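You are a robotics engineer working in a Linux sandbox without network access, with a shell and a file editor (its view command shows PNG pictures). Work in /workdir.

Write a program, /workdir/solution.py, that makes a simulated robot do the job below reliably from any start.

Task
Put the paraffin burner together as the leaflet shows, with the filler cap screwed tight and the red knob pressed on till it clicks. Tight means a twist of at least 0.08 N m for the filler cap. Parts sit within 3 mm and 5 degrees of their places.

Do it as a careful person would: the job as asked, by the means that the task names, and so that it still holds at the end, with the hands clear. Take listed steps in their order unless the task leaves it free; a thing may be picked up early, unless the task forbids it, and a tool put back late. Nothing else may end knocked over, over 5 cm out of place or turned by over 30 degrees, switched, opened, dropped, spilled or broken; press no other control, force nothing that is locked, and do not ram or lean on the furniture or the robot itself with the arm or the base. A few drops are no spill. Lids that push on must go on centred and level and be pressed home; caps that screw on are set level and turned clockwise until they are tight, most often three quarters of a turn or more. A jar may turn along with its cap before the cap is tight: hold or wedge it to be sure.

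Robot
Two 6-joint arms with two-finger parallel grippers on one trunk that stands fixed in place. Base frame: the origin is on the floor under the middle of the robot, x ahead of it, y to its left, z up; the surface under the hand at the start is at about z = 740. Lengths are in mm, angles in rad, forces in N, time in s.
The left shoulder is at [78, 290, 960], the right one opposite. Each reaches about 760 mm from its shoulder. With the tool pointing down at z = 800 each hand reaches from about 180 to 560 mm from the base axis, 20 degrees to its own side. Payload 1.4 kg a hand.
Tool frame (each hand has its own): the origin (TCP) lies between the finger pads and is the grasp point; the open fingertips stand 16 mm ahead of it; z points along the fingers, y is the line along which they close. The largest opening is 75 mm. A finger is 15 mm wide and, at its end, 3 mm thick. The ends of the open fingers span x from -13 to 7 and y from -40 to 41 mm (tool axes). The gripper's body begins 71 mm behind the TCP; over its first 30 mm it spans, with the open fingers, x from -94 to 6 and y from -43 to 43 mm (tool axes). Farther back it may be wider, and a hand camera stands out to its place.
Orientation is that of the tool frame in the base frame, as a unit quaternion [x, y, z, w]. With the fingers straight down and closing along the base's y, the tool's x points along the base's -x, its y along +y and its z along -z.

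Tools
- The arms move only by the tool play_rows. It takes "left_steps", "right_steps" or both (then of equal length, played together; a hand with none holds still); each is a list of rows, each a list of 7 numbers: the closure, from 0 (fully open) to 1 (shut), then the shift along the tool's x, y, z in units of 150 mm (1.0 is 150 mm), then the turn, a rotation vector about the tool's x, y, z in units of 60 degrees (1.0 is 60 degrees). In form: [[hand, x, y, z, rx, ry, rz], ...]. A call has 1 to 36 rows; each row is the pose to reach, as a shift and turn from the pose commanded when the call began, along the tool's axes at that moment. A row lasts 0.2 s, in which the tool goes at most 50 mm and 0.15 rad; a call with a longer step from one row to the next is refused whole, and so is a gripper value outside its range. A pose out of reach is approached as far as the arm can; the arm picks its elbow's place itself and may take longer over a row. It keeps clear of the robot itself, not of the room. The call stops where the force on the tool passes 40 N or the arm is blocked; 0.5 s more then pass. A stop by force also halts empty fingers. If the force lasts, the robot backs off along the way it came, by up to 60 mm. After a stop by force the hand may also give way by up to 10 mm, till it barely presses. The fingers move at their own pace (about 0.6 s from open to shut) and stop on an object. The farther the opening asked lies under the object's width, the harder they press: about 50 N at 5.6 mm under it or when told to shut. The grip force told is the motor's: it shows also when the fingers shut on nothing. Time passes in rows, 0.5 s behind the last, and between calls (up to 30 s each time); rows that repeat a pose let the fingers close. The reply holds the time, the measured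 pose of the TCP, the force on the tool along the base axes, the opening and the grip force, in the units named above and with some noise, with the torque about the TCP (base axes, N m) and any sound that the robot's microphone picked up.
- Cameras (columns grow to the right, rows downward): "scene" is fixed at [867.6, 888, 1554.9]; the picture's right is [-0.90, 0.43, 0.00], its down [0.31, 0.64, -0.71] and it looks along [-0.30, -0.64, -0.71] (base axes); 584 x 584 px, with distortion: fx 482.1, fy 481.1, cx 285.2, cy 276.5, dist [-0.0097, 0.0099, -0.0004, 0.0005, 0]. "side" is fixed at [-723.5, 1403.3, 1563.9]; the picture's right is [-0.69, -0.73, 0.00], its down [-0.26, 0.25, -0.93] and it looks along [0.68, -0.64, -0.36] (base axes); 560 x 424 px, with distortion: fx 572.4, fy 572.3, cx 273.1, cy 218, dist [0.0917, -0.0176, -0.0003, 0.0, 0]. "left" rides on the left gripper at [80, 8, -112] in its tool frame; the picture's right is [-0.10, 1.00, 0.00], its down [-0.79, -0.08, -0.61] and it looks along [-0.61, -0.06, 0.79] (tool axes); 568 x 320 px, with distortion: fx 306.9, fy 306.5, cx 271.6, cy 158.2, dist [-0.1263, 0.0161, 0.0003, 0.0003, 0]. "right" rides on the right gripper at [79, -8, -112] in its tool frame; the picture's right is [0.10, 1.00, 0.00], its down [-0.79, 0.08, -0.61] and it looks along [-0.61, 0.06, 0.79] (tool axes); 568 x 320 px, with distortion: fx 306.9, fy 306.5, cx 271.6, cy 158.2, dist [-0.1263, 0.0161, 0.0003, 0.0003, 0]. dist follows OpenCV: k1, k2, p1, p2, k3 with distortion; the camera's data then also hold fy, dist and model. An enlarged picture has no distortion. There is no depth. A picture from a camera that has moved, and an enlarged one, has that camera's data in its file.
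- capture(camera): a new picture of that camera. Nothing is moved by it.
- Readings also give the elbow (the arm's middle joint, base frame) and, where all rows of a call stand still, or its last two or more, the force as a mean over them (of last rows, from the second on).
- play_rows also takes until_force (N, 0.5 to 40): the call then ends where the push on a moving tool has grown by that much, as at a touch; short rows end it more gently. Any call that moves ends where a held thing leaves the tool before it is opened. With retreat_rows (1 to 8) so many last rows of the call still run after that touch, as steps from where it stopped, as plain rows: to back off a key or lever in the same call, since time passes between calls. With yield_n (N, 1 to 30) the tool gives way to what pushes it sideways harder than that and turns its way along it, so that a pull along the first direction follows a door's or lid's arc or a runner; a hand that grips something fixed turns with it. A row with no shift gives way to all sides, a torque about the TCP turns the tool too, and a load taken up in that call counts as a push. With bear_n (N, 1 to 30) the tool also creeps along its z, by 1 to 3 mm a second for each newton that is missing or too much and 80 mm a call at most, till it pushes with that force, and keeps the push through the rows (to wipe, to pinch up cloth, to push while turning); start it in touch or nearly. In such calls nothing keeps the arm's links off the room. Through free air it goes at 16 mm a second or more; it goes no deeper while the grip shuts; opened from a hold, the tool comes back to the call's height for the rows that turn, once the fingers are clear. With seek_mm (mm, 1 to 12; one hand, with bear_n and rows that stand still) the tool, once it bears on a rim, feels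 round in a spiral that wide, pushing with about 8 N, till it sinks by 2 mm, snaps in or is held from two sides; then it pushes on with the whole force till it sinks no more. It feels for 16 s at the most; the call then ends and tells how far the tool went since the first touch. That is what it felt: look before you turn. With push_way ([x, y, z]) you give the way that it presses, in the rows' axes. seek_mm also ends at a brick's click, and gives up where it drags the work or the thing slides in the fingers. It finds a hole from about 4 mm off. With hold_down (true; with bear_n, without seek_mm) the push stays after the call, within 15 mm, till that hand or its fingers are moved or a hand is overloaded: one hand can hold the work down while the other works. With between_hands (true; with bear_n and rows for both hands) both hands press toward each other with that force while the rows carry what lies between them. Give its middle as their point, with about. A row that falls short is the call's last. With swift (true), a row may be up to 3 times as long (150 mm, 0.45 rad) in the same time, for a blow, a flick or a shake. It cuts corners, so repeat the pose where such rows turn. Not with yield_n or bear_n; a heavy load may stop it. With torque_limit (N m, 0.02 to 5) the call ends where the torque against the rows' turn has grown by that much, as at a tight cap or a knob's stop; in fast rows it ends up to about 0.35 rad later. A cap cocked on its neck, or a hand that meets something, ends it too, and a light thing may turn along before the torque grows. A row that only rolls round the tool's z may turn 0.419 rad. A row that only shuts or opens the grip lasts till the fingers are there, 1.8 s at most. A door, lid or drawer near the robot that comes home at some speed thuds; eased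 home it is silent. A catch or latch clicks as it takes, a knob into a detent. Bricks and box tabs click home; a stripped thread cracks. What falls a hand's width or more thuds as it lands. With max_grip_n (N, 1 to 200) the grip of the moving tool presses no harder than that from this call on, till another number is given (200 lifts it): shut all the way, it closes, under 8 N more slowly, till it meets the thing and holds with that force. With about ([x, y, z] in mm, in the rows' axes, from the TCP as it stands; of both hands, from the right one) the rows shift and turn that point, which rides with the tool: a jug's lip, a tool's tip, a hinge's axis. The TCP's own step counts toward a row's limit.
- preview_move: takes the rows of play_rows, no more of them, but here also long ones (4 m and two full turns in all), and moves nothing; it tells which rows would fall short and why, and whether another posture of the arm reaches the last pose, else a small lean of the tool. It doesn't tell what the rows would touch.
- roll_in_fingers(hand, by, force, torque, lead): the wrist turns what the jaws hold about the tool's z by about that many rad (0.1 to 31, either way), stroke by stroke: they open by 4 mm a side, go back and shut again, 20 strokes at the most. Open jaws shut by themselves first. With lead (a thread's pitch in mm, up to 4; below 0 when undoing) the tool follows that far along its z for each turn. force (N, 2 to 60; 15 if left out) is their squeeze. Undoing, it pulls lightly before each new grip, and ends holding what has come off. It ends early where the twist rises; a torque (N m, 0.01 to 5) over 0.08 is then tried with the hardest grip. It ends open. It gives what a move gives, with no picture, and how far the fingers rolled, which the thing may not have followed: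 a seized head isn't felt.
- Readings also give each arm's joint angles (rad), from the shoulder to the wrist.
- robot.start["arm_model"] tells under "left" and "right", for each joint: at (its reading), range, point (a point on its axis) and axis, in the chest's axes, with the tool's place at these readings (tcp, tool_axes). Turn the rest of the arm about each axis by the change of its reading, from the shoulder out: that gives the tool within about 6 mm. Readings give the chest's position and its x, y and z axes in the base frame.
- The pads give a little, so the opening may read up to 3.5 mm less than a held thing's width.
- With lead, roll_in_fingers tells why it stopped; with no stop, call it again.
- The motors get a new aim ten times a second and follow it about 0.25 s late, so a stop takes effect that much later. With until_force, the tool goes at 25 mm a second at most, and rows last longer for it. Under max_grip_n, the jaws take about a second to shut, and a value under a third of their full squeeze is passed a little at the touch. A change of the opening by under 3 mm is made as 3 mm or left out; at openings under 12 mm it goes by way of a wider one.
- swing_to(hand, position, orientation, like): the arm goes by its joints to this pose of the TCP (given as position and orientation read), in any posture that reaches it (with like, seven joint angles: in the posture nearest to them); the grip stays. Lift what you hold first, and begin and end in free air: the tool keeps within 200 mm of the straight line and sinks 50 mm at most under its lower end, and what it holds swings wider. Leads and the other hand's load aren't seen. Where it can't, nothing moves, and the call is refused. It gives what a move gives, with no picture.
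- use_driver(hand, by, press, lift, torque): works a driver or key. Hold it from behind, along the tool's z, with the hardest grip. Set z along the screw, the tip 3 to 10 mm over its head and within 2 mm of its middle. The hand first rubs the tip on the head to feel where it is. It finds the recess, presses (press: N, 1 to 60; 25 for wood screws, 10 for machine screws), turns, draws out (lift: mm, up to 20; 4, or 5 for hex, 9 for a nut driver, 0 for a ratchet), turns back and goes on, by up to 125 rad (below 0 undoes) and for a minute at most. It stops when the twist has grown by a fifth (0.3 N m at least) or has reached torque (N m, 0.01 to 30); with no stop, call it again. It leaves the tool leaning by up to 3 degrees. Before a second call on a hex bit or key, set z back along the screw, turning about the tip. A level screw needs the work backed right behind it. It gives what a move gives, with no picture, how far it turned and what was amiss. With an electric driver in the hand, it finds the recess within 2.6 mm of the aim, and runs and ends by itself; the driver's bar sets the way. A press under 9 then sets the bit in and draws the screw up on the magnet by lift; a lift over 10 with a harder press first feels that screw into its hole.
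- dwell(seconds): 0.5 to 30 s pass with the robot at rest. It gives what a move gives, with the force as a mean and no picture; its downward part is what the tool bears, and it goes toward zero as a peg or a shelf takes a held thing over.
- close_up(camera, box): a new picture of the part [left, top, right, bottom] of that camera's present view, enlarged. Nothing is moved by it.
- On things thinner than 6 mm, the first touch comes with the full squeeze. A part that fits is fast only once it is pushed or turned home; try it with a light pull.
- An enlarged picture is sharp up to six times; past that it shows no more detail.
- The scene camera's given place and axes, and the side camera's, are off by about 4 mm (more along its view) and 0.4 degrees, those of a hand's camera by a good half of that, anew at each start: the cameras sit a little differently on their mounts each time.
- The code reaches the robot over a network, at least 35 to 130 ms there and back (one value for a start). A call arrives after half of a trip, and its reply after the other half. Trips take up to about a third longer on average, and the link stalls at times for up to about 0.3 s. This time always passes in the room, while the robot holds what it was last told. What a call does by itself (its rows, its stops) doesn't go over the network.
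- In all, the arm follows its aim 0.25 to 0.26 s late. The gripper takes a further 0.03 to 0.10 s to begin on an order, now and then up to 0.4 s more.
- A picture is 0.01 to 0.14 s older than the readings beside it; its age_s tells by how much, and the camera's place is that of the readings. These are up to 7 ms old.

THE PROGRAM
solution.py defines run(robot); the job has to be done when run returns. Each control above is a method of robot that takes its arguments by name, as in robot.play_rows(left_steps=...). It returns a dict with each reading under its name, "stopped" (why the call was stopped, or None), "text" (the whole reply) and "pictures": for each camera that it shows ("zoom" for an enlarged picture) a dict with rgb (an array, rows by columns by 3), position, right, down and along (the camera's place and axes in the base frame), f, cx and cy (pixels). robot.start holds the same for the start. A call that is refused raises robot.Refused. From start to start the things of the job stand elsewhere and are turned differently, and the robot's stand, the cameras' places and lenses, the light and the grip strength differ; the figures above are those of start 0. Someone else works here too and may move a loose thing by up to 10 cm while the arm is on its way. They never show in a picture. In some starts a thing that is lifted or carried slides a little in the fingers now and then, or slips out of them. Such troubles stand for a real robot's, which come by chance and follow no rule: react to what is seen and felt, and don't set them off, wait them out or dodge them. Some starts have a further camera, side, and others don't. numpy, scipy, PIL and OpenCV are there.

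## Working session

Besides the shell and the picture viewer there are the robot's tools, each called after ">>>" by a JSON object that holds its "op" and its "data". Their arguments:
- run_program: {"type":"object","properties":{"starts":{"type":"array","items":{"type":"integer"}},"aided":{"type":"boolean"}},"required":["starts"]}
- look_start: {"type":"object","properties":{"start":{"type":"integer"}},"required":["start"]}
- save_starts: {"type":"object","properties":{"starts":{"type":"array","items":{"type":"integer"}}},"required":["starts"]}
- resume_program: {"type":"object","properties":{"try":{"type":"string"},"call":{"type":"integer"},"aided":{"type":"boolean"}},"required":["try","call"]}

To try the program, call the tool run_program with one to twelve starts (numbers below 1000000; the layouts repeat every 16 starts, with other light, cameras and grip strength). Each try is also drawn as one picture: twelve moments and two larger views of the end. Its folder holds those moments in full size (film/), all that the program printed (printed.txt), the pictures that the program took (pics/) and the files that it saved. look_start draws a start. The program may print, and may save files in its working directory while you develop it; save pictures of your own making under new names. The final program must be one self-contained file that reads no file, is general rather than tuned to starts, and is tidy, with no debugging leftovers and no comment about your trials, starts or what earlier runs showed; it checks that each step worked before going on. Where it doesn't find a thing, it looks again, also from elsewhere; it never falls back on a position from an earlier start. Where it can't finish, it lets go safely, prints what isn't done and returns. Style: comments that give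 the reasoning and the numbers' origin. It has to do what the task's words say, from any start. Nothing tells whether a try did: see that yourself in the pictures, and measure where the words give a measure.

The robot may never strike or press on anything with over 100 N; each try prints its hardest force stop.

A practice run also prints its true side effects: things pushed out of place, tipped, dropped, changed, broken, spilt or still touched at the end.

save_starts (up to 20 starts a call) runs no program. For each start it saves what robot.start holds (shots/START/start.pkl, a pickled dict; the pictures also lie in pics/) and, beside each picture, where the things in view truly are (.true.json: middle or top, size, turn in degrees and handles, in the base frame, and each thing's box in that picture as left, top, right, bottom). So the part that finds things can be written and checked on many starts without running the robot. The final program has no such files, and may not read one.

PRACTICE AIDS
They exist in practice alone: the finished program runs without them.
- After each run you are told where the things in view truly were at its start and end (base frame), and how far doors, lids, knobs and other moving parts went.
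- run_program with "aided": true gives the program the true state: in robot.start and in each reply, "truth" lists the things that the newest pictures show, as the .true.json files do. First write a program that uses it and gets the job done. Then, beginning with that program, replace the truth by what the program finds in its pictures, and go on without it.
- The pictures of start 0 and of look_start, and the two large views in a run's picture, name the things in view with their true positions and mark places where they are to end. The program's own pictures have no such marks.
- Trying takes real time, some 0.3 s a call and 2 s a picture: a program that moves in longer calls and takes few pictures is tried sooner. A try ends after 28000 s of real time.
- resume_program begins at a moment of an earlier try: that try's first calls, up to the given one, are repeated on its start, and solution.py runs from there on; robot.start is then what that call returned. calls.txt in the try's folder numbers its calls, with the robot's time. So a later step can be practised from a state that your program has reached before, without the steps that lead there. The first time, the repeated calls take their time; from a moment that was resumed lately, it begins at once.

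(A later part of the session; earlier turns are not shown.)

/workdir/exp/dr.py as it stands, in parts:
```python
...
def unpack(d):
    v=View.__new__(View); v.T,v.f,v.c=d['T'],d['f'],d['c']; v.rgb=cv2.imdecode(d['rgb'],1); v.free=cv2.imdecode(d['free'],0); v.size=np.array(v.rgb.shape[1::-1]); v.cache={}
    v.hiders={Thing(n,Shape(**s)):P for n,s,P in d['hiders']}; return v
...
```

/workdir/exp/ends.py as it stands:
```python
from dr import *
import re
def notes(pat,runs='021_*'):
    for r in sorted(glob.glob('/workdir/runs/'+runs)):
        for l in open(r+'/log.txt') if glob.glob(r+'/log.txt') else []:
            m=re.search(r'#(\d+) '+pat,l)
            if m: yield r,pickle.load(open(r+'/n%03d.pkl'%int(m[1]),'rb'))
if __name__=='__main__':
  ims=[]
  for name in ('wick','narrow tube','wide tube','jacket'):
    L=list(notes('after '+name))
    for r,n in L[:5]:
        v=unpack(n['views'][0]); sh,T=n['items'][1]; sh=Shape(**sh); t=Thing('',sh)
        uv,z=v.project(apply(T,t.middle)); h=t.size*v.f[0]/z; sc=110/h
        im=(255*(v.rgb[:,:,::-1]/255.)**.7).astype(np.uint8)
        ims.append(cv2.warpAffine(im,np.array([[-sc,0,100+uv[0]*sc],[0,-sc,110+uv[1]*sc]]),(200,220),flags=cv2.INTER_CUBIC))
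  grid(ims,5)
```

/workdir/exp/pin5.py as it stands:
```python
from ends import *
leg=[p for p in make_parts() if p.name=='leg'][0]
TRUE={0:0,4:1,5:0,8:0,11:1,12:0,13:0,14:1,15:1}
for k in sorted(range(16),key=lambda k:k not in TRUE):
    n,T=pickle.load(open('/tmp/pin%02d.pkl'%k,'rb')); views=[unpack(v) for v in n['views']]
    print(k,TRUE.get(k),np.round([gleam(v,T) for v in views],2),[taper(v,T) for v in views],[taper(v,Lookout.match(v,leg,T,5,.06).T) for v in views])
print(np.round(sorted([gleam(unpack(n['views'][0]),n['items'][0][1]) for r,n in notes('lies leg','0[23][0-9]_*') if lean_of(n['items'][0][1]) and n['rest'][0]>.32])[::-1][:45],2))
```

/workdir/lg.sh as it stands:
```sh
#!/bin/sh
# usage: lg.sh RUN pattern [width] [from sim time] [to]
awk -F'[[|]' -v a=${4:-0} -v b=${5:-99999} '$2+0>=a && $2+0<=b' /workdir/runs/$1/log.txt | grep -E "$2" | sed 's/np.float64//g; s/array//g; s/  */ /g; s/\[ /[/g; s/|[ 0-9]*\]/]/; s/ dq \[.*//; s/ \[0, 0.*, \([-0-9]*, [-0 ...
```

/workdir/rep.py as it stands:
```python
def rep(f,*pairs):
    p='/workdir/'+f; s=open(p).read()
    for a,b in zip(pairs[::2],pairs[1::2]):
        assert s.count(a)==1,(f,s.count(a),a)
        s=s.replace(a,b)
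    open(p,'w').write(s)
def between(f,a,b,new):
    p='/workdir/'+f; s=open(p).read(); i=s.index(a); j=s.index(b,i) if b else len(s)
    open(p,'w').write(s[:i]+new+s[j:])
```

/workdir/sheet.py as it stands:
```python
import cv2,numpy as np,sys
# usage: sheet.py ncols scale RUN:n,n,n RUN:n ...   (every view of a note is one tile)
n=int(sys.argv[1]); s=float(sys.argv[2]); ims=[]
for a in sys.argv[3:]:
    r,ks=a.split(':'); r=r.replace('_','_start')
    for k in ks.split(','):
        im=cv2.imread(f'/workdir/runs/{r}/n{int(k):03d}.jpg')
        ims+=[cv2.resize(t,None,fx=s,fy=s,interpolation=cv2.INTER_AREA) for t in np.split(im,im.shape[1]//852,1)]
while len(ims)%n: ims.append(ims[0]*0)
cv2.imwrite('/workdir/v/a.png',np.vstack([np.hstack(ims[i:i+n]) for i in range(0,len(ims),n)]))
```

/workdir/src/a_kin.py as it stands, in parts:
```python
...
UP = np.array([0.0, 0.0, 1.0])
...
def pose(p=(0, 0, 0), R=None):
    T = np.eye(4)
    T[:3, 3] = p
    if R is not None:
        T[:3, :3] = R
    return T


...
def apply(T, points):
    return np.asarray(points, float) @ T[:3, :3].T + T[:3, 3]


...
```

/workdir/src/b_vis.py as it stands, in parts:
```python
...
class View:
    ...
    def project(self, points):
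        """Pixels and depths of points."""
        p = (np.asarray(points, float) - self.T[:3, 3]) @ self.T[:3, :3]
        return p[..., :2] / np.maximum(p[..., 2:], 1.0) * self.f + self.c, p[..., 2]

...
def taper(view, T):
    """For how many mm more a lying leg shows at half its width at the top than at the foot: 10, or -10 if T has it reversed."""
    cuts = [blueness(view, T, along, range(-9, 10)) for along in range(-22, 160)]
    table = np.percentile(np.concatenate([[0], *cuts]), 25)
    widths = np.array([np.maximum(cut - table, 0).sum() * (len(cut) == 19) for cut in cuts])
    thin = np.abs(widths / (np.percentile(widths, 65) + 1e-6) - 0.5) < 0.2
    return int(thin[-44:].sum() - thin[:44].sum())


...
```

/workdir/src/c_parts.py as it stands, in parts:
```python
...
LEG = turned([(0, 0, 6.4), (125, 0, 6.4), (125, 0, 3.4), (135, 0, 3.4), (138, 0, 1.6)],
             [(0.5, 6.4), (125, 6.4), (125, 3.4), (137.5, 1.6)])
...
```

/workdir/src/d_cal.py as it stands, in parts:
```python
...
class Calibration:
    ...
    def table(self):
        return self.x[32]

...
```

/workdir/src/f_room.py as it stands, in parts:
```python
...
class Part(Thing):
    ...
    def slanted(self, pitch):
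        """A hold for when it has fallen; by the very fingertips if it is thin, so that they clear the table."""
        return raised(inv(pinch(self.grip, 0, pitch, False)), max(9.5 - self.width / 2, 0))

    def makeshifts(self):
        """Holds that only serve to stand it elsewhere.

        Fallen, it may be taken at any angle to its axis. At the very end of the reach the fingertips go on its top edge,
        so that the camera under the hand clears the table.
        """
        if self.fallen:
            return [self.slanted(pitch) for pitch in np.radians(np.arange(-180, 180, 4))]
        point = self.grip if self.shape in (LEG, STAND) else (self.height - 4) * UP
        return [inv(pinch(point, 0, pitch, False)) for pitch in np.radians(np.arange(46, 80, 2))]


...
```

```bash
cd /workdir; for s in 11 18 23 28; do echo == $s; ./lg.sh 031_start$s "DROPPED|TROUBLE|RESULT|nudge|taper|plan|set down" 170; done
```

```text
== 11
[303] plan leg 2.47 left 36.0 direct takes 0.83 mounts 1.52 direct 2.47
[346] DROPPED [([418.0, 69.0, 747.0], 90)]
[346] TROUBLE leg the leg slipped out of the fingers
[449] #32 taper leg [-9, -7, -11] [0.22 0.2 0.23]
[449] plan leg 25.47 right 76.0 relay takes inf mounts inf direct inf
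[471] TROUBLE leg the leg isn't where it was
[600] #38 taper leg [-6, -9, -12] [0.22 0.21 0.24]
[600] plan leg 26.36 left -60.0 relay takes inf mounts inf direct inf
[636] set down at [350. 120.] 13.48 inf [-0. -59. -100.]
[692] plan leg 2.43 left 36.0 direct takes 0.68 mounts 1.52 direct 2.43
[817] plan leg 2.4 left 36.0 direct takes 0.83 mounts 0.5 direct 2.4
[869] DROPPED [([585.0, 153.0, 865.0], 0), ([475.0, 29.0, 810.0], 0)]
[869] TROUBLE leg the leg slipped out of the fingers
[978] plan leg 1.25 left 20.0 direct takes 0.75 mounts 0.5 direct 1.25
[1084] plan leg 3.24 left 44.0 direct takes 0.73 mounts 0.23 direct 3.24
[1136] DROPPED [([585.0, 153.0, 864.0], 0), ([534.0, 270.0, 864.0], 0), ([449.0, 9.0, 810.0], 0)]
[1136] TROUBLE leg the leg slipped out of the fingers
[1246] plan leg 1.15 left 20.0 direct takes 0.74 mounts 0.23 direct 1.15
[1344] RESULT [True, True, True] [([585.0, 153.0, 864.0], 0), ([534.0, 270.0, 864.0], 0), ([458.0, 168.0, 864.0], 0)]
== 18
[302] plan leg 2.25 left 28.0 direct takes 0.85 mounts 1.28 direct 2.25
[348] DROPPED [([416.0, 74.0, 810.0], 0)]
[348] TROUBLE leg the leg slipped out of the fingers
[444] plan leg 2.07 left 28.0 direct takes 0.68 mounts 1.28 direct 2.07
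[563] plan leg 2.49 left 36.0 direct takes 0.85 mounts 0.25 direct 2.49
[611] DROPPED [([577.0, 271.0, 865.0], 0), ([557.0, 38.0, 747.0], 90)]
[611] TROUBLE leg the leg slipped out of the fingers
[1232] plan leg 3.37 left 44.0 direct takes 0.71 mounts 0.22 direct 3.37
[1873] TROUBLE leg the leg is nowhere to be seen
[2168] #137 taper leg [0, 0, 0] [0.1 0.22 0.1 ]
[2168] plan leg inf left -25.0 direct takes inf mounts inf direct inf
[2175] nudge left -0.55 40.11 [-30. -51.96]
[2185] TROUBLE leg no hand could take the leg where it was
[2278] #142 taper leg [0, 1, 8] [0.23 0.26 0.23]
[2278] plan leg inf left -25.0 direct takes inf mounts inf direct inf
[2302] nudge left -8.45 40.11 [-103.37 37.62]
[2314] TROUBLE leg no hand could take the leg where it was
[2414] #147 taper leg [-1, 9, 5] [0.22 0.27 0.22]
[2414] plan leg inf left -25.0 direct takes inf mounts inf direct inf
[2438] nudge left -9.14 40.11 [-150.35 54.72]
[2454] TROUBLE leg no hand could take the leg where it was
[2715] #165 taper leg [2, 1, 0] [0.22 0.23 0.23]
[2715] plan leg inf left -25.0 direct takes inf mounts inf direct inf
[2725] nudge left -13.27 40.11 [-150.35 54.72]
[2740] TROUBLE leg no hand could take the leg where it was
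[2972] #181 taper leg [-2, -13, -2] [0.2 0.23 0.2 ]
[2972] plan leg inf left -25.0 direct takes inf mounts inf direct inf
[2981] nudge right -2.5 20.05 [-84.26 -70.71]
[2994] TROUBLE leg no hand could take the leg where it was
[3599] TROUBLE leg the leg is nowhere to be seen
[3599] RESULT [True, True, False] [([577.0, 271.0, 864.0], 0), ([421.0, -59.0, 746.0], 90), ([476.0, 191.0, 864.0], 0)]
== 23
[265] plan leg 3.57 left 44.0 direct takes 0.82 mounts 2.33 direct 3.57
[317] DROPPED [([594.0, 26.0, 747.0], 90)]
[317] TROUBLE leg the leg slipped out of the fingers
[418] #29 taper leg [0, -3, 0] [0.19 0.21 0. ]
[418] plan leg inf left -25.0 direct takes inf mounts inf direct inf
[439] nudge right 8.04 40.11 [-45.96 -38.57]
[449] TROUBLE leg no hand could take the leg where it was
[543] #32 taper leg [5, 11, -1] [0.2 0.23 0.21]
[543] plan leg inf left -25.0 direct takes inf mounts inf direct inf
[551] nudge right 7.53 40.11 [-60. 0.]
[562] TROUBLE leg no hand could take the leg where it was
[658] #35 taper leg [-1, 0, -1] [0.2 0.23 0.21]
[658] plan leg inf left -25.0 direct takes inf mounts inf direct inf
[666] nudge right 9.39 40.11 [-103.37 37.62]
[678] TROUBLE leg no hand could take the leg where it was
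[775] #38 taper leg [8, 10, 0] [0.21 0.21 0.22]
[775] plan leg inf left -25.0 direct takes inf mounts inf direct inf
[792] nudge right -3.67 40.11 [-84.26 70.71]
[807] TROUBLE leg no hand could take the leg where it was
[904] #41 taper leg [8, 9, 7] [0.2 0.19 0.21]
[904] plan leg inf left -25.0 direct takes inf mounts inf direct inf
[923] nudge right -0.0 40.11 [-103.37 37.62]
[936] TROUBLE leg no hand could take the leg where it was
[1033] #44 taper leg [8, 8, 0] [0.2 0.21 0.22]
[1033] plan leg inf left -25.0 direct takes inf mounts inf direct inf
[1049] nudge right 0.71 40.11 [-84.26 70.71]
[1064] TROUBLE leg no hand could take the leg where it was
[1165] #47 taper leg [9, 7, -5] [0.19 0.17 0.23]
[1165] plan leg inf left -25.0 direct takes inf mounts inf direct inf
[1176] nudge right 2.91 40.11 [-56.38 20.52]
[1187] TROUBLE leg no hand could take the leg where it was
[1282] #50 taper leg [-1, 4, -1] [0.21 0.18 0.25]
[1282] plan leg inf left -25.0 direct takes inf mounts inf direct inf
[1300] nudge right 3.74 40.11 [-56.38 20.52]
[1311] TROUBLE leg no hand could take the leg where it was
[1406] #53 taper leg [3, 2, 0] [0.2 0.19 0.25]
[1406] plan leg inf left -25.0 direct takes inf mounts inf direct inf
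[1426] nudge right 3.36 40.11 [-56.38 20.52]
[1436] TROUBLE leg no hand could take the leg where it was
[1534] #56 taper leg [9, 5, -1] [0.21 0.19 0.26]
[1534] plan leg inf left -25.0 direct takes inf mounts inf direct inf
[1553] nudge right 1.28 40.11 [-56.38 20.52]
[1564] TROUBLE leg no hand could take the leg where it was
[1564] RESULT [False, False, False] [([471.0, 71.0, 746.0], 90)]
== 28
[354] plan leg 3.39 left 44.0 direct takes 0.86 mounts 2.23 direct 3.39
[402] DROPPED [([388.0, 119.0, 747.0], 90)]
[402] TROUBLE leg the leg slipped out of the fingers
[501] #32 taper leg [-7, -13, -12] [0.21 0.2 0.21]
[501] plan leg 45.67 left -40.0 relay takes inf mounts inf direct inf
[538] set down at [560. 360.] 21.43 inf [-0. -40. 100.]
[604] plan leg 3.28 left 44.0 direct takes 0.75 mounts 2.23 direct 3.28
[632] TROUBLE leg the leg isn't where it was
[691] plan leg 6.33 left 52.0 direct takes 2.75 mounts 2.23 direct 6.33
[788] TROUBLE leg the tank isn't where it was
[887] plan leg 4.27 right 44.0 direct takes 0.86 mounts 0.43 direct 4.27
[934] DROPPED [([601.0, 212.0, 865.0], 0), ([571.0, -107.0, 747.0], 90)]
[934] TROUBLE leg the leg slipped out of the fingers
[1029] #79 taper leg [12, 14, 12] [0.32 0.27 0.28]
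[1029] plan leg inf left -25.0 direct takes inf mounts inf direct inf
[1037] nudge right 4.35 40.11 [-10.42 59.09]
[1047] TROUBLE leg no hand could take the leg where it was
[1142] #83 taper leg [-13, -11, -11] [0.3 0.22 0.26]
[1142] plan leg inf left -25.0 direct takes inf mounts inf direct inf
[1148] nudge right 6.33 40.11 [-10.42 -59.09]
[1158] TROUBLE leg no hand could take the leg where it was
[1255] #87 taper leg [-10, -3, -9] [0.3 0.13 0.18]
[1255] plan leg inf left -25.0 direct takes inf mounts inf direct inf
[1261] nudge right 6.23 40.11 [-10.42 -59.09]
[1271] TROUBLE leg no hand could take the leg where it was
[1368] #91 taper leg [-10, -4, -12] [0.3 0.13 0.2 ]
[1368] plan leg inf left -25.0 direct takes inf mounts inf direct inf
[1374] nudge right 6.27 40.11 [-10.42 -59.09]
[1384] TROUBLE leg no hand could take the leg where it was
[1480] #95 taper leg [12, 12, 11] [0.3 0.2 0.24]
[1480] plan leg inf left -25.0 direct takes inf mounts inf direct inf
[1486] nudge right 6.29 40.11 [-10.42 -59.09]
[1496] TROUBLE leg no hand could take the leg where it was
[1593] #99 taper leg [11, 11, 9] [0.3 0.18 0.2 ]
[1593] plan leg inf left -25.0 direct takes inf mounts inf direct inf
[1600] nudge right 6.33 40.11 [-10.42 -59.09]
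[1610] TROUBLE leg no hand could take the leg where it was
[1706] #103 taper leg [-11, -9, -11] [0.3 0.2 0.17]
[1706] plan leg inf left -25.0 direct takes inf mounts inf direct inf
[1712] nudge right 6.32 40.11 [-10.42 -59.09]
[1723] TROUBLE leg no hand could take the leg where it was
[1820] #107 taper leg [-12, -10, -10] [0.3 0.19 0.22]
[1820] plan leg inf left -25.0 direct takes inf mounts inf direct inf
[1840] nudge left 5.06 40.11 [-30. -51.96]
[1850] TROUBLE leg no hand could take the leg where it was
[1953] #111 taper leg [-1, 1, 4] [0.29 0.16 0.18]
[1953] plan leg inf left -25.0 direct takes inf mounts inf direct inf
[1953] TROUBLE leg no hand could take the leg where it was
[1953] RESULT [True, False, False] [([601.0, 212.0, 865.0], 0), ([542.0, -121.0, 746.0], 90)]
```

```bash
cd /workdir && python3 sheet.py 1 0.55 031_23:29,35,41,50,56 031_28:79
```

```text
(no output)
```

View /workdir/v/a.png

```text
read_image /workdir/v/a.png failed: ret.returncode=1, ret.stderr=b'convert: the picture is 469x4734 pixels; each side may be at most 4096\n'
```

```bash
cd /workdir && python3 sheet.py 3 0.6 031_23:29,35,41,50,56 031_28:79
```

```text
(no output)
```

View /workdir/v/a.png

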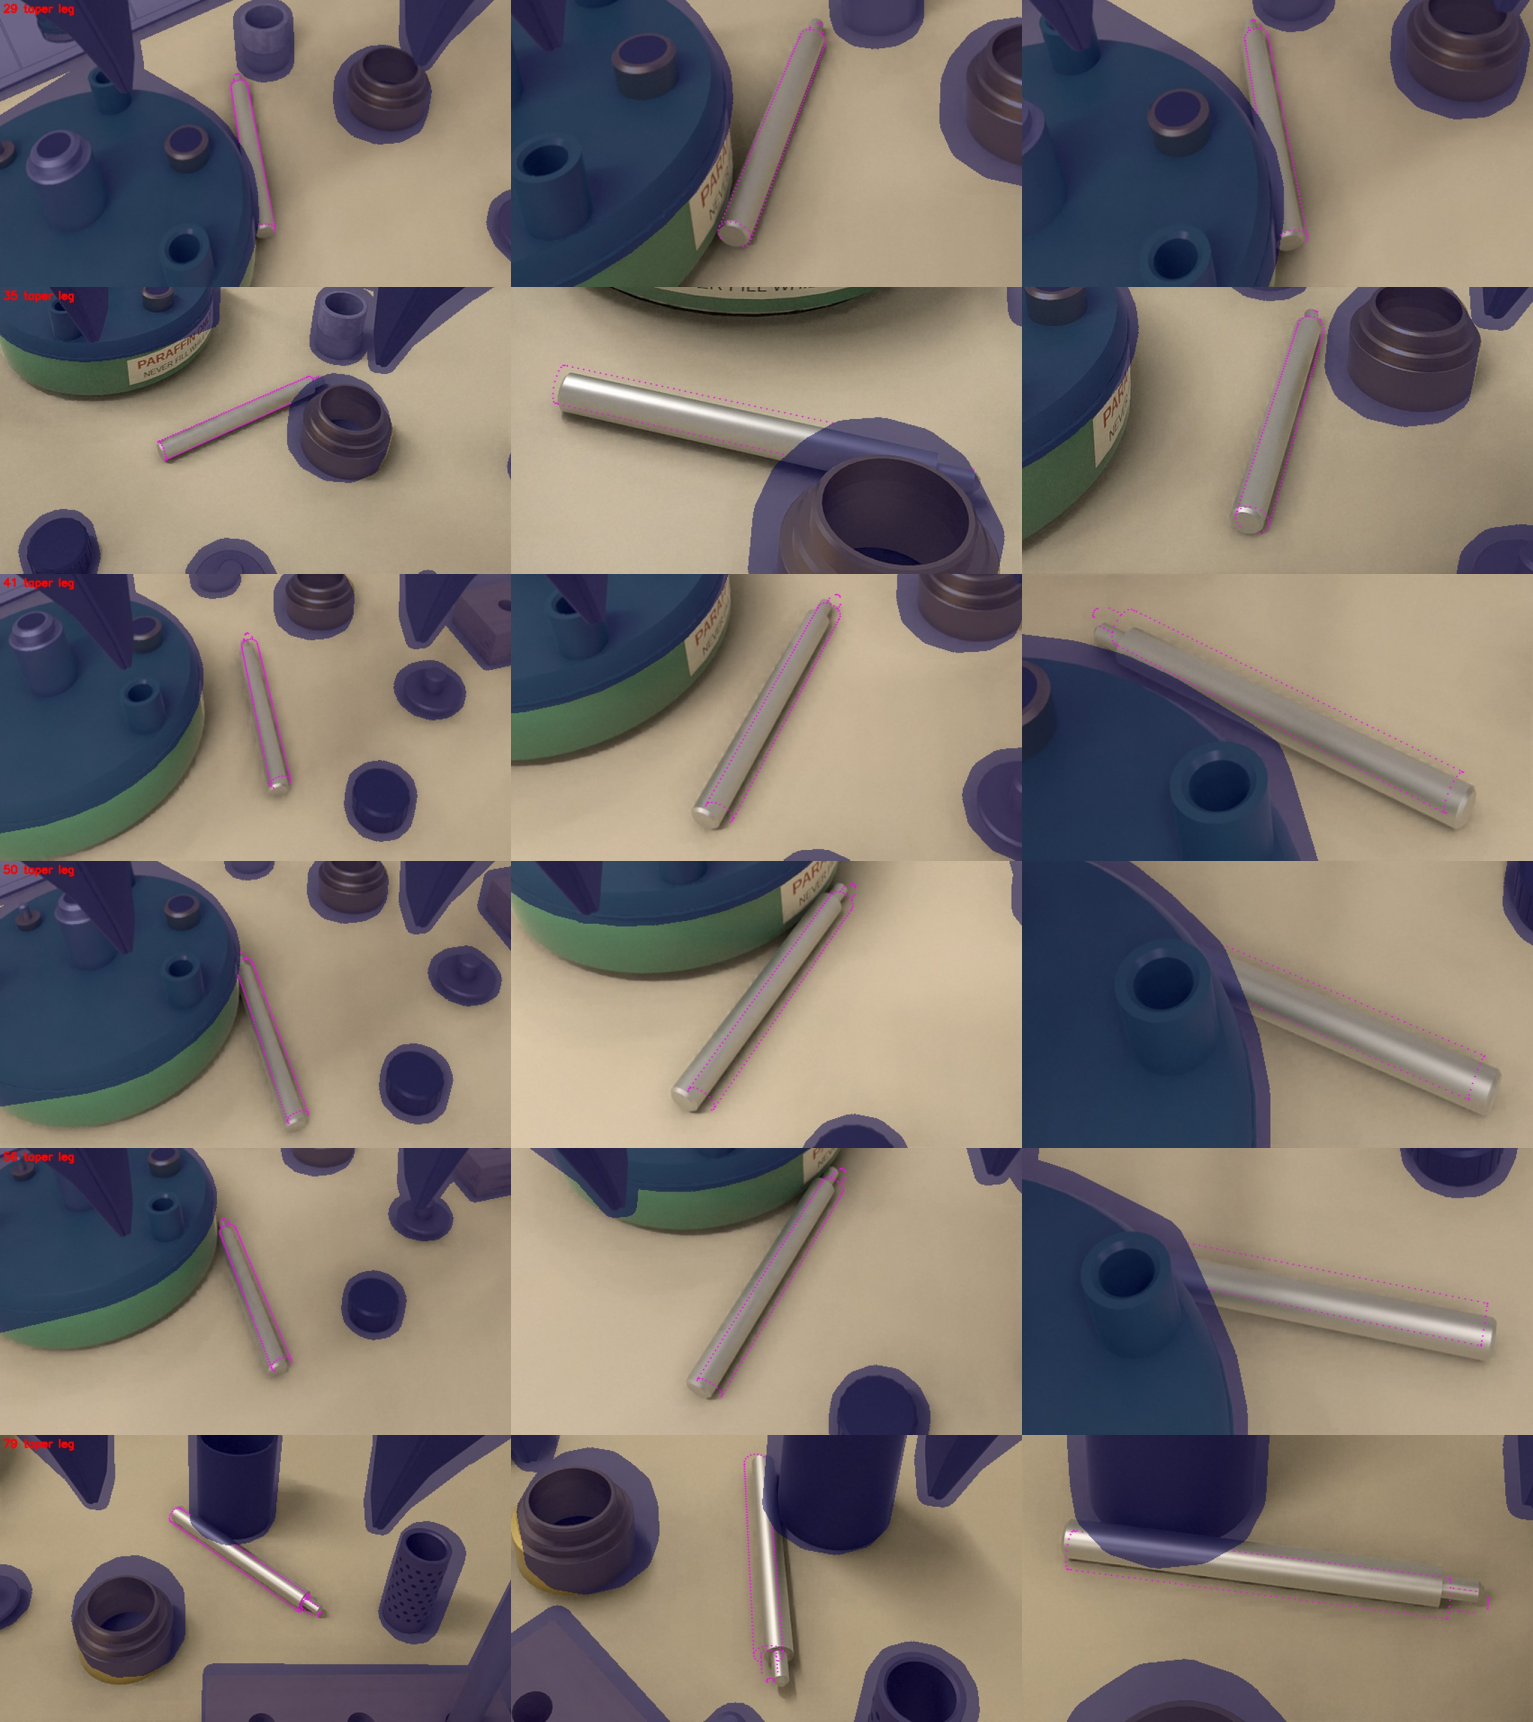

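```bash
cd /workdir && cat exp/fake3.py; cat /tmp/seeds | head -3
```

```text
# dry run of the recovery: one part lies somewhere
import sys
args=sys.argv[1:]; sys.argv=['x','']
s=open('/workdir/exp/fake.py').read(); exec(s[:s.index("L=pickle.load")])
L=pickle.load(open('/workdir/layouts.pkl','rb'))
for seed in map(int,args[0].split(',')):
    r=np.random.default_rng(seed); n=int(r.integers(16)); t0=time.time(); job=Fake(Robot(n)); job.true={t['name']:tpose(t) for t in L[n]}; OUT.clear()
    lg=[np.array(t['centre']) for t in L[n] if 'leg' in t['name'] and 'hold' not in t['name']]
    if 'leg holder' not in job.true and lg: job.true['leg holder']=pose([*np.mean(lg,0)[:2],740],yawed(heading_of(lg[-1]-lg[0])))
    job.calibrate(); job.search(); k=seed%11; part=job.parts[k]
    for p in job.parts[:k]: job.tank.shape+=p.shape.at(*p.seat); p.T,p.done,p.placed,p.slot=None,True,True,None
    home=part.T[:3,3]; part.lose(home); part.slot=None; part.last=None; lean=r.choice(part.leans[1:])
    while True:
        u=r.uniform(); p=home*(1-u)+u*job.tank.T[:3,3]+r.normal(0,60,3); T=pose([*p[:2],740],yawed(r.uniform(0,6.3)))@part.rest(lean)
        if job.room.vacant(part,T): break
    job.found(part,T); tr=0
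    job.forget=lambda p:None
    for _ in range(4):
        try: job.plan([part]); part.placed=True; break
        except DeadEnd: break
        except Trouble: OUT.append(' nudged to %s'%apply(part.T,part.middle)[:2].astype(int))
    if not part.placed and part.T is not None:
        names=['fence','floor','trunk']+[t.name for t in job.room.things if t.T is not None and t is not part]
        d=job.room.distances(part.outline(part.T),0,[part]).min(1); OUT.append(str([(a,int(b)) for a,b in zip(names,d) if b<60 and a!='floor']))
        OUT.append(str([(int(np.linalg.norm(p[:2]-a.chain.base[:2])),int(np.degrees(wrap(facing(part.T)-a.bearing(p),np.pi)))) for a in job.arms]))
    print(seed,'L%d'%n,part.name,int(np.degrees(lean)),p[:2].astype(int),'ok' if part.placed else 'FAILED','%.0fs'%(time.time()-t0),' |'.join(' '.join(l.split()) for l in ''.join(OUT).split('\n')).replace(part.name+' ','').replace('(direct inf) ',''),flush=True)
    if not part.placed and len(args)>1:
        sp=job.spots(part); f=[(job.taking(a,part,h,part.T)[0],a,h) for a in job.arms for h in part.makeshifts()]
        print('spots',[s[:2,3].astype(int).tolist() for s in sp]); print('takes',[(a.name[0],int(np.degrees(pitch_of(inv(h)))),int(c)) for c,a,h in f if c<np.inf])
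        R=job.relays(part); print('relays',len(R),sum(c<np.inf for c,S in R),[(int(c),int(np.degrees(lean_of(S))),int(np.degrees(facing(S)))) for c,S in R if c<np.inf][::4], 'facing',np.degrees(facing(part.T)))
10,17,34,39,53,63,72,85,95,113,115,125,131,134,136,143,161,167,175,213,217 13,25,37,50,59,68,76,86,105,114,119,130,132,135,141,153,163,171,182,214,219
```

```bash
cd /workdir && A=$(python3 -c "print(','.join(str(s) for s in range(220) if s%11>=8 and s%2==0))") && B=$(python3 -c "print(','.join(str(s) for s in range(220) if s%11>=8 and s%2==1))") && echo $A $B > /tmp/legseeds && (OMP_NUM_THREADS=1 timeout 570 python3 exp/fake3.py $A > /tmp/g1.txt 2>&1 & OMP_NUM_THREADS=1 timeout 570 python3 exp/fake3.py $B > /tmp/g2.txt 2>&1; wait); cat /tmp/g1.txt /tmp/g2.txt | wc -l; cat /tmp/g1.txt /tmp/g2.txt | grep -E "inf|FAILED" | cut -c1-220
```

```text
60
8 L11 leg 90 [560 -36] ok 6s  |78.7 l132 (direct inf)
10 L12 leg 90 [ 493 -121] ok 3s  |74.1 r100 (direct inf)
20 L14 leg 90 [587  36] ok 6s  |80.0 r136 (direct inf)
30 L1 leg 90 [ 381 -105] ok 5s  |23.1 r 76 (direct inf)
32 L14 leg 90 [507  86] ok 5s  |73.8 l108 (direct inf)
42 L1 leg 90 [497 -55] ok 5s  |74.5 r108 (direct inf)
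52 L15 leg 90 [528  26] ok 5s  |76.1 l116 (direct inf)
54 L4 leg 90 [556  82] ok 4s  |91.4 l-84 (direct inf)
64 L8 leg 90 [411 -24] ok 6s  |73.3 r100 (direct inf)
74 L3 leg 90 [465 356] ok 7s  |26.6 l-68 (direct inf)
76 L9 leg 90 [617 157] ok 13s  |inf l-25 nudged to [663 118] |inf l-25 nudged to [503 118] |73.6 l-96 (direct inf)
86 L15 leg 90 [ 559 -108] ok 11s  |inf l-25 nudged to [504 -13] |26.0 r 76 (direct inf)
96 L13 leg 90 [466 -50] ok 4s  |29.6 r-68 (direct inf)
98 L5 leg 90 [ 557 -128] ok 4s  |75.7 r116 (direct inf)
108 L0 leg 90 [568 -23] ok 5s  |77.7 r124 (direct inf)
118 L6 leg 90 [579 128] ok 4s  |77.5 l120 (direct inf)
120 L5 leg 90 [628 -48] ok 4s  |79.9 r136 (direct inf)
130 L11 leg 90 [401  97] ok 6s  |27.4 r 68 (direct inf)
140 L10 leg 90 [393  41] ok 5s  |24.0 l 80 (direct inf)
142 L0 leg 90 [ 394 -126] ok 5s  |25.9 l 72 (direct inf)
152 L10 leg 90 [330 297] ok 6s  |73.5 l100 (direct inf)
162 L8 leg 90 [591 -76] ok 4s  |79.9 r136 (direct inf)
164 L8 leg 90 [ 375 -106] ok 5s  |22.7 r 80 (direct inf)
174 L5 leg 90 [544 120] ok 5s  |75.5 l112 (direct inf)
184 L5 leg 90 [557  43] ok 5s  |83.0 r140 (direct inf)
186 L0 leg 90 [542  98] ok 5s  |75.1 l112 (direct inf)
196 L4 leg 90 [585 -87] ok 4s  |77.4 r124 (direct inf)
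206 L8 leg 90 [578 -51] ok 4s  |77.2 r124 (direct inf)
208 L14 leg 90 [427 149] ok 5s  |22.5 l 80 (direct inf)
218 L9 leg 90 [567 115] ok 4s  |84.8 l 96 (direct inf)
9 L6 leg 90 [509  31] ok 5s  |75.2 l112 (direct inf)
19 L9 leg 90 [524  29] ok 4s  |28.4 l 80 (direct inf)
21 L4 leg 90 [422 -77] ok 4s  |25.1 l 76 (direct inf)
31 L8 leg 90 [ 503 -158] ok 5s  |72.8 r100 (direct inf)
41 L10 leg 90 [408  29] ok 5s  |27.4 l 80 (direct inf)
43 L8 leg 90 [523 -37] ok 5s  |76.1 r116 (direct inf)
53 L12 leg 90 [582  -1] ok 3s  |35.3 r-52 (direct inf)
63 L7 leg 90 [510  12] ok 2s  |28.5 l-60 (direct inf)
65 L2 leg 90 [553 -47] ok 5s  |76.3 r120 (direct inf)
75 L10 leg 90 [510 -56] ok 6s  |81.3 l132 (direct inf)
85 L11 leg 90 [421 190] ok 15s  |inf l-25 nudged to [393 347] |22.9 l 76 (direct inf)
87 L9 leg 90 [532 158] ok 4s  |76.1 l104 (direct inf)
97 L2 leg 90 [558 138] ok 5s  |34.4 r-48 (direct inf)
107 L1 leg 90 [436  40] ok 5s  |72.8 l 92 (direct inf)
109 L8 leg 90 [508 -93] ok 5s  |28.1 r-64 (direct inf)
119 L6 leg 90 [534 151] ok 10s  |inf l-25 nudged to [374 151] |24.4 l 80 (direct inf)
129 L8 leg 90 [364  18] ok 5s  |24.9 r 80 (direct inf)
131 L7 leg 90 [473 -48] ok 2s  |75.9 r112 (direct inf)
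141 L6 leg 90 [666  -1] FAILED 4s  |inf l-25 [('leaflet', 44), ('holder', 22), ('leg', 52)][(677, -68), (676, 59)]
151 L11 leg 90 [413 115] ok 8s  |26.1 r 68 (direct inf)
153 L11 leg 90 [532  83] ok 12s  |inf l-25 nudged to [372 83] |22.6 l 80 (direct inf)
163 L7 leg 90 [539 -85] ok 2s  |35.9 r-52 (direct inf)
173 L13 leg 90 [421 -44] ok 4s  |72.2 r 96 (direct inf)
175 L11 leg 90 [566   9] ok 11s  |inf l-25 nudged to [415 63] |27.4 l-68 (direct inf)
185 L4 leg 90 [545  -2] ok 4s  |78.2 r128 (direct inf)
195 L4 leg 90 [467  57] ok 5s  |73.9 l100 (direct inf)
197 L14 leg 90 [551  85] ok 5s  |75.4 l116 (direct inf)
207 L1 leg 90 [ 459 -128] ok 6s  |27.6 r-60 (direct inf)
217 L11 leg 90 [425 136] ok 15s  |inf l-25 nudged to [415 77] |71.8 l 92 (direct inf)
219 L2 leg 90 [397 -98] ok 13s  |inf l-25 nudged to [317 39] |24.8 l 76 (direct inf)
```

```bash
cd /workdir && python3 - <<'EOF'
from rep import *
rep('src/f_room.py','''        Fallen, it may be taken at any angle to its axis. At the very end of the reach the fingertips go on its top edge,
        so that the camera under the hand clears the table.
''','''        Fallen, it may be taken at any angle to its axis, and a leg anywhere along it. At the very end of the reach the
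        fingertips go on its top edge, so that the camera under the hand clears the table.
''','''            return [self.slanted(pitch) for pitch in np.radians(np.arange(-180, 180, 4))]
''','''            return [self.slanted(pitch) @ pose(lower * UP) for lower in ((0, 40, 80) if self.shape is LEG else (0,))
                    for pitch in np.radians(np.arange(-180, 180, 4))]
''')
EOF
read A B < /tmp/legseeds; (OMP_NUM_THREADS=1 timeout 570 python3 exp/fake3.py $A > /tmp/g3.txt 2>&1 & OMP_NUM_THREADS=1 timeout 570 python3 exp/fake3.py $B > /tmp/g4.txt 2>&1; wait); cat /tmp/g3.txt /tmp/g4.txt | wc -l; cat /tmp/g3.txt /tmp/g4.txt | grep -E "nudged|FAILED" | cut -c1-220; paste <(cat /tmp/g1.txt /tmp/g2.txt | sed 's/.*|//; s/(direct.*//') <(cat /tmp/g3.txt /tmp/g4.txt | sed 's/.* \([0-9]*s\) .*|/\1 /; s/(direct.*//') | head -30
```

```text
60
76 L9 leg 90 [617 157] ok 18s  |inf l-25 nudged to [663 118] |inf l-25 nudged to [503 118] |72.8 l-88 (direct inf)
141 L6 leg 90 [666  -1] FAILED 4s  |inf l-25 [('leaflet', 44), ('holder', 22), ('leg', 52)][(677, -68), (676, 59)]
153 L11 leg 90 [532  83] ok 17s  |inf l-25 nudged to [372 83] |22.6 l 80 (direct inf)
78.7 l132 	8s 76.3 l112 
74.1 r100 	5s 74.1 r100 
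80.0 r136 	7s 76.1 r120 
23.1 r 76 	8s 23.1 r 76 
73.8 l108 	7s 72.0 l 92 
74.5 r108 	8s 72.9 r 92 
76.1 l116 	7s 73.1 l100 
91.4 l-84 	5s 74.7 l-72 
73.3 r100 	10s 42.8 l-68 
26.6 l-68 	12s 26.6 l-68 
73.6 l-96 	18s 72.8 l-88 
26.0 r 76 	5s 81.1 l140 
29.6 r-68 	7s 29.0 r-64 
75.7 r116 	5s 74.5 r108 
77.7 r124 	6s 74.3 r108 
77.5 l120 	6s 74.1 l104 
79.9 r136 	5s 76.4 r116 
27.4 r 68 	11s 27.4 r 68 
24.0 l 80 	10s 24.0 l 80 
25.9 l 72 	8s 25.9 l 72 
73.5 l100 	11s 72.4 l 92 
79.9 r136 	5s 76.9 r120 
22.7 r 80 	9s 22.7 r 80 
75.5 l112 	6s 72.7 l 96 
83.0 r140 	7s 30.5 l 56 
75.1 l112 	6s 74.2 l104 
77.4 r124 	5s 74.8 r108 
77.2 r124 	5s 74.0 r108 
22.5 l 80 	9s 22.5 l 80 
84.8 l 96 	6s 79.7 l 76 
```

```bash
cd /workdir && python3 - <<'EOF'
from rep import *
rep('src/b_vis.py','''    widths = np.array([np.maximum(cut - table, 0).sum() * (len(cut) == 19) for cut in cuts])
    thin = np.abs(widths / (np.percentile(widths, 65) + 1e-6) - 0.5) < 0.2
    return int(thin[-44:].sum() - thin[:44].sum())
''','''    whole = np.array([len(cut) == 19 for cut in cuts])
    widths = whole * [np.maximum(cut - table, 0).sum() for cut in cuts]
    thin = np.abs(widths / (np.percentile(widths, 80) + 1e-6) - 0.5) < 0.2
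    # An end that is partly hidden counts as half a pin.
    foot, top = (thin[end].sum() + 5 * (not whole[end].all()) for end in (slice(44), slice(-44, None)))
    return int(top - foot)
''')
EOF
cd exp && python3 pin5.py | head -9; cat > pin6.py <<'EOF'
from ends import *
ims=[]
for r,n in notes('taper leg','03[0-9]_*'):
    views=[unpack(v) for v in n['views']]; T=n['items'][0][1]; t=[taper(v,T) for v in views]
    v=views[0]; im=v.rgb[:,:,::-1].copy(); uv=v.project(apply(T,[[0,0,69],[0,0,155 if sum(t)>=0 else -25]]))[0]
    cv2.circle(im,tuple(uv[1].astype(int).tolist()),3,(0,0,255),-1)
    im=cv2.getRectSubPix(im,(250,250),tuple(map(float,uv[0]))); cv2.putText(im,str(t)+str(n['rest'][0]),(5,15),0,.45,(0,0,255),1); ims.append(im)
while len(ims)%7: ims.append(0*ims[0])
cv2.imwrite('/workdir/v/a.png',np.vstack([np.hstack(ims[k:k+7]) for k in range(0,len(ims),7)]))
EOF
python3 pin6.py
```

```text
0 0 [0.21 0.24 0.19] [-11, -5, 12] [-11, -5, -7]
4 1 [0.22 0.25 0.23] [-10, -12, -9] [-10, -13, -4]
5 0 [0.23 0.25 0.25] [4, 9, 9] [4, 12, 10]
8 0 [0.24 0.19 0.27] [7, 14, 9] [7, 10, 10]
11 1 [0.22 0.2  0.25] [-14, -13, -13] [-14, -11, -12]
12 0 [0.21 0.24 0.22] [11, 11, 10] [10, 11, 9]
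13 0 [0.21 0.21 0.21] [8, 10, 9] [8, 9, 10]
14 1 [0.21 0.21 0.22] [-13, -13, -12] [-13, -13, -13]
15 1 [0.21 0.2  0.24] [-10, -13, -12] [-10, -13, -13]
```

View /workdir/v/a.png

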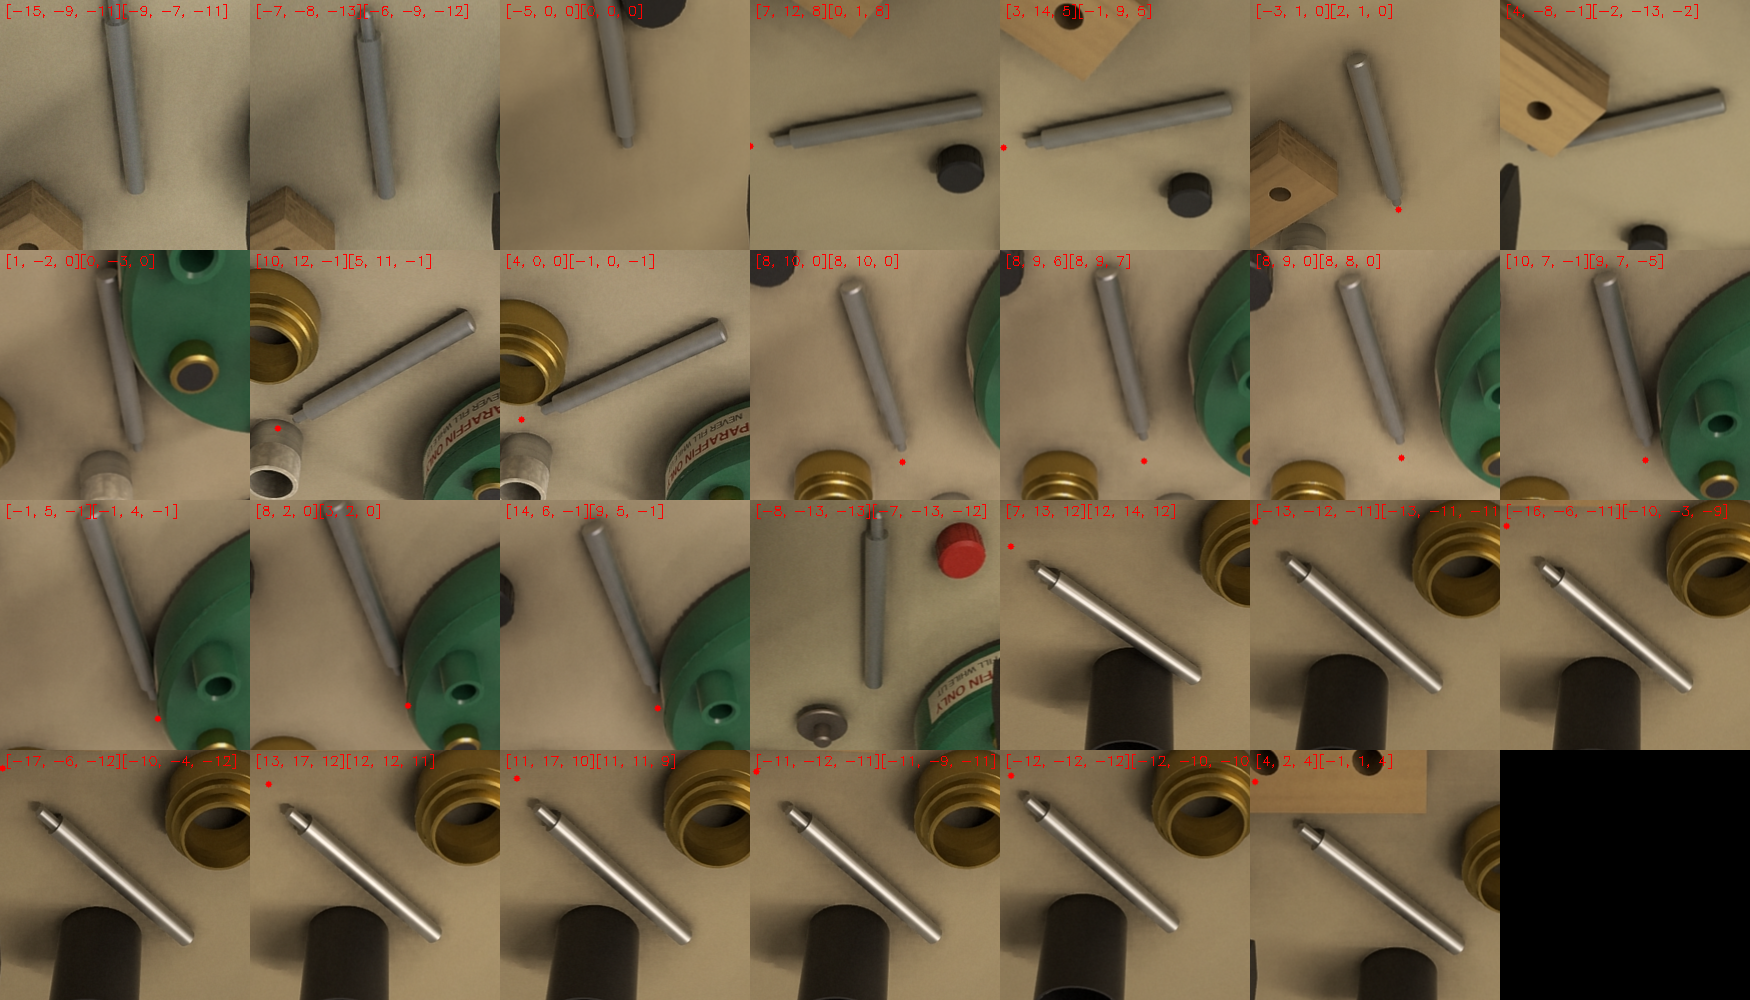

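```bash
cd /workdir && awk '/#32 taper/,/#38 taper/' runs/031_start11/log.txt | grep -v settle | cut -c1-150 | head -14; echo; awk '/^\[  604/,/^\[  691/' runs/031_start28/log.txt | grep -v settle | cut -c1-150 | head -14; echo; awk '/^\[  611/,/^\[ 1232/' runs/031_start18/log.txt | grep -E "guess|lies" | cut -c1-120 | head -16
```

```text
[  449| 443  161] #32 taper leg [-9, -7, -11] [0.22 0.2  0.23]
[  449| 445  163] plan leg 25.47 right 76.0 relay takes inf mounts inf direct inf
[  464| 453  164] #33 see leg 0.29 188 0 [-9.82 10.91  0.96] 20
[  466| 455  164] #34 see leg 0.4 168 0.44 [-9.52  5.73 -1.14] 20
[  471| 459  165] #35 see leg 0.27 109 0 [-3.86 -0.83 -0.41] 10
[  471| 459  165] TROUBLE leg the leg isn't where it was
[  550| 504  170] #36 see leg 0.03 108 1.08 [-3.01  8.4   1.07] 8
[  550| 534  201] guess leg 0.21 [436.98  61.39] 90.0 0.08
[  585| 552  203] #37 lies leg 0.41 90.54 0 [0.41 0.37] [160, 180]
[  600| 560  204] #38 taper leg [-6, -9, -12] [0.22 0.21 0.24]

[  604| 545  167] plan leg 3.28 left 44.0 direct takes 0.75 mounts 2.23 direct 3.28
[  626| 557  168] #38 see leg 0.77 182 0.81 [ 3.74 -0.14  0.34] 20
[  632| 561  168] #39 see leg 0.32 99 5.0 [-2.3   0.2   0.83] 10
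[  632| 561  168] TROUBLE leg the leg isn't where it was
[  658| 575  170] #40 see leg 0.07 78 5.0 [-2.24  3.7  -0.56] 8
[  658| 591  184] guess leg 0.24 [563.93 358.41] -0.0 0.53
[  676| 601  186] #41 lies leg 0.91 0.0 0.42 [0.91] [120]
[  691| 609  187] #42 ends leg [0.91 0.88 0.75] [0.85]

[  664| 638  198] guess leg 0.16 [585.31  12.86] 90.0 1.61
[  700| 655  200] #50 lies leg 0.19 0.0 0.57 [0.19] [172]
[  700| 655  201] guess leg 0.13 [708.31  81.86] 90.0 3.0
[  705| 659  203] #51 lies leg 0.13 -0.0 0.32 [0.13] [130]
[  705| 659  203] guess leg 0.02 [432.31 180.86] 90.0 3.0
[  714| 667  205] #52 lies leg 0.19 0.0 0.82 [0.19] [83]
[  714| 667  205] guess leg 0.01 [177.31 -44.14] 90.0 2.95
[  723| 674  208] #53 lies leg 0.0 -0.0 1.01 [] []
[  723| 674  208] guess leg 0.01 [174.31  39.86] 90.0 2.97
[  730| 680  210] #54 lies leg 0.51 -0.0 1.04 [0.51] [85]
[  747| 689  211] guess leg 0.01 [522.31 156.86] 90.0 3.0
[  753| 695  214] #56 lies leg 0.03 -0.0 0.84 [0.03] [120]
[  795| 917  391] guess leg 0.17 [590.  15.] 90.0 1.2
[  833| 935  393] #59 lies leg 0.17 -0.0 0.63 [0.17] [182]
[  833| 936  393] guess leg 0.08 [434. 891.] 90.0 3.0
[  845| 944  395] #60 lies leg 0.0 -0.0 4.34 [] []
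```

```bash
cd /workdir && python3 sheet.py 3 0.7 031_11:33,34,35 031_28:38,39 031_18:59
```

```text
(no output)
```

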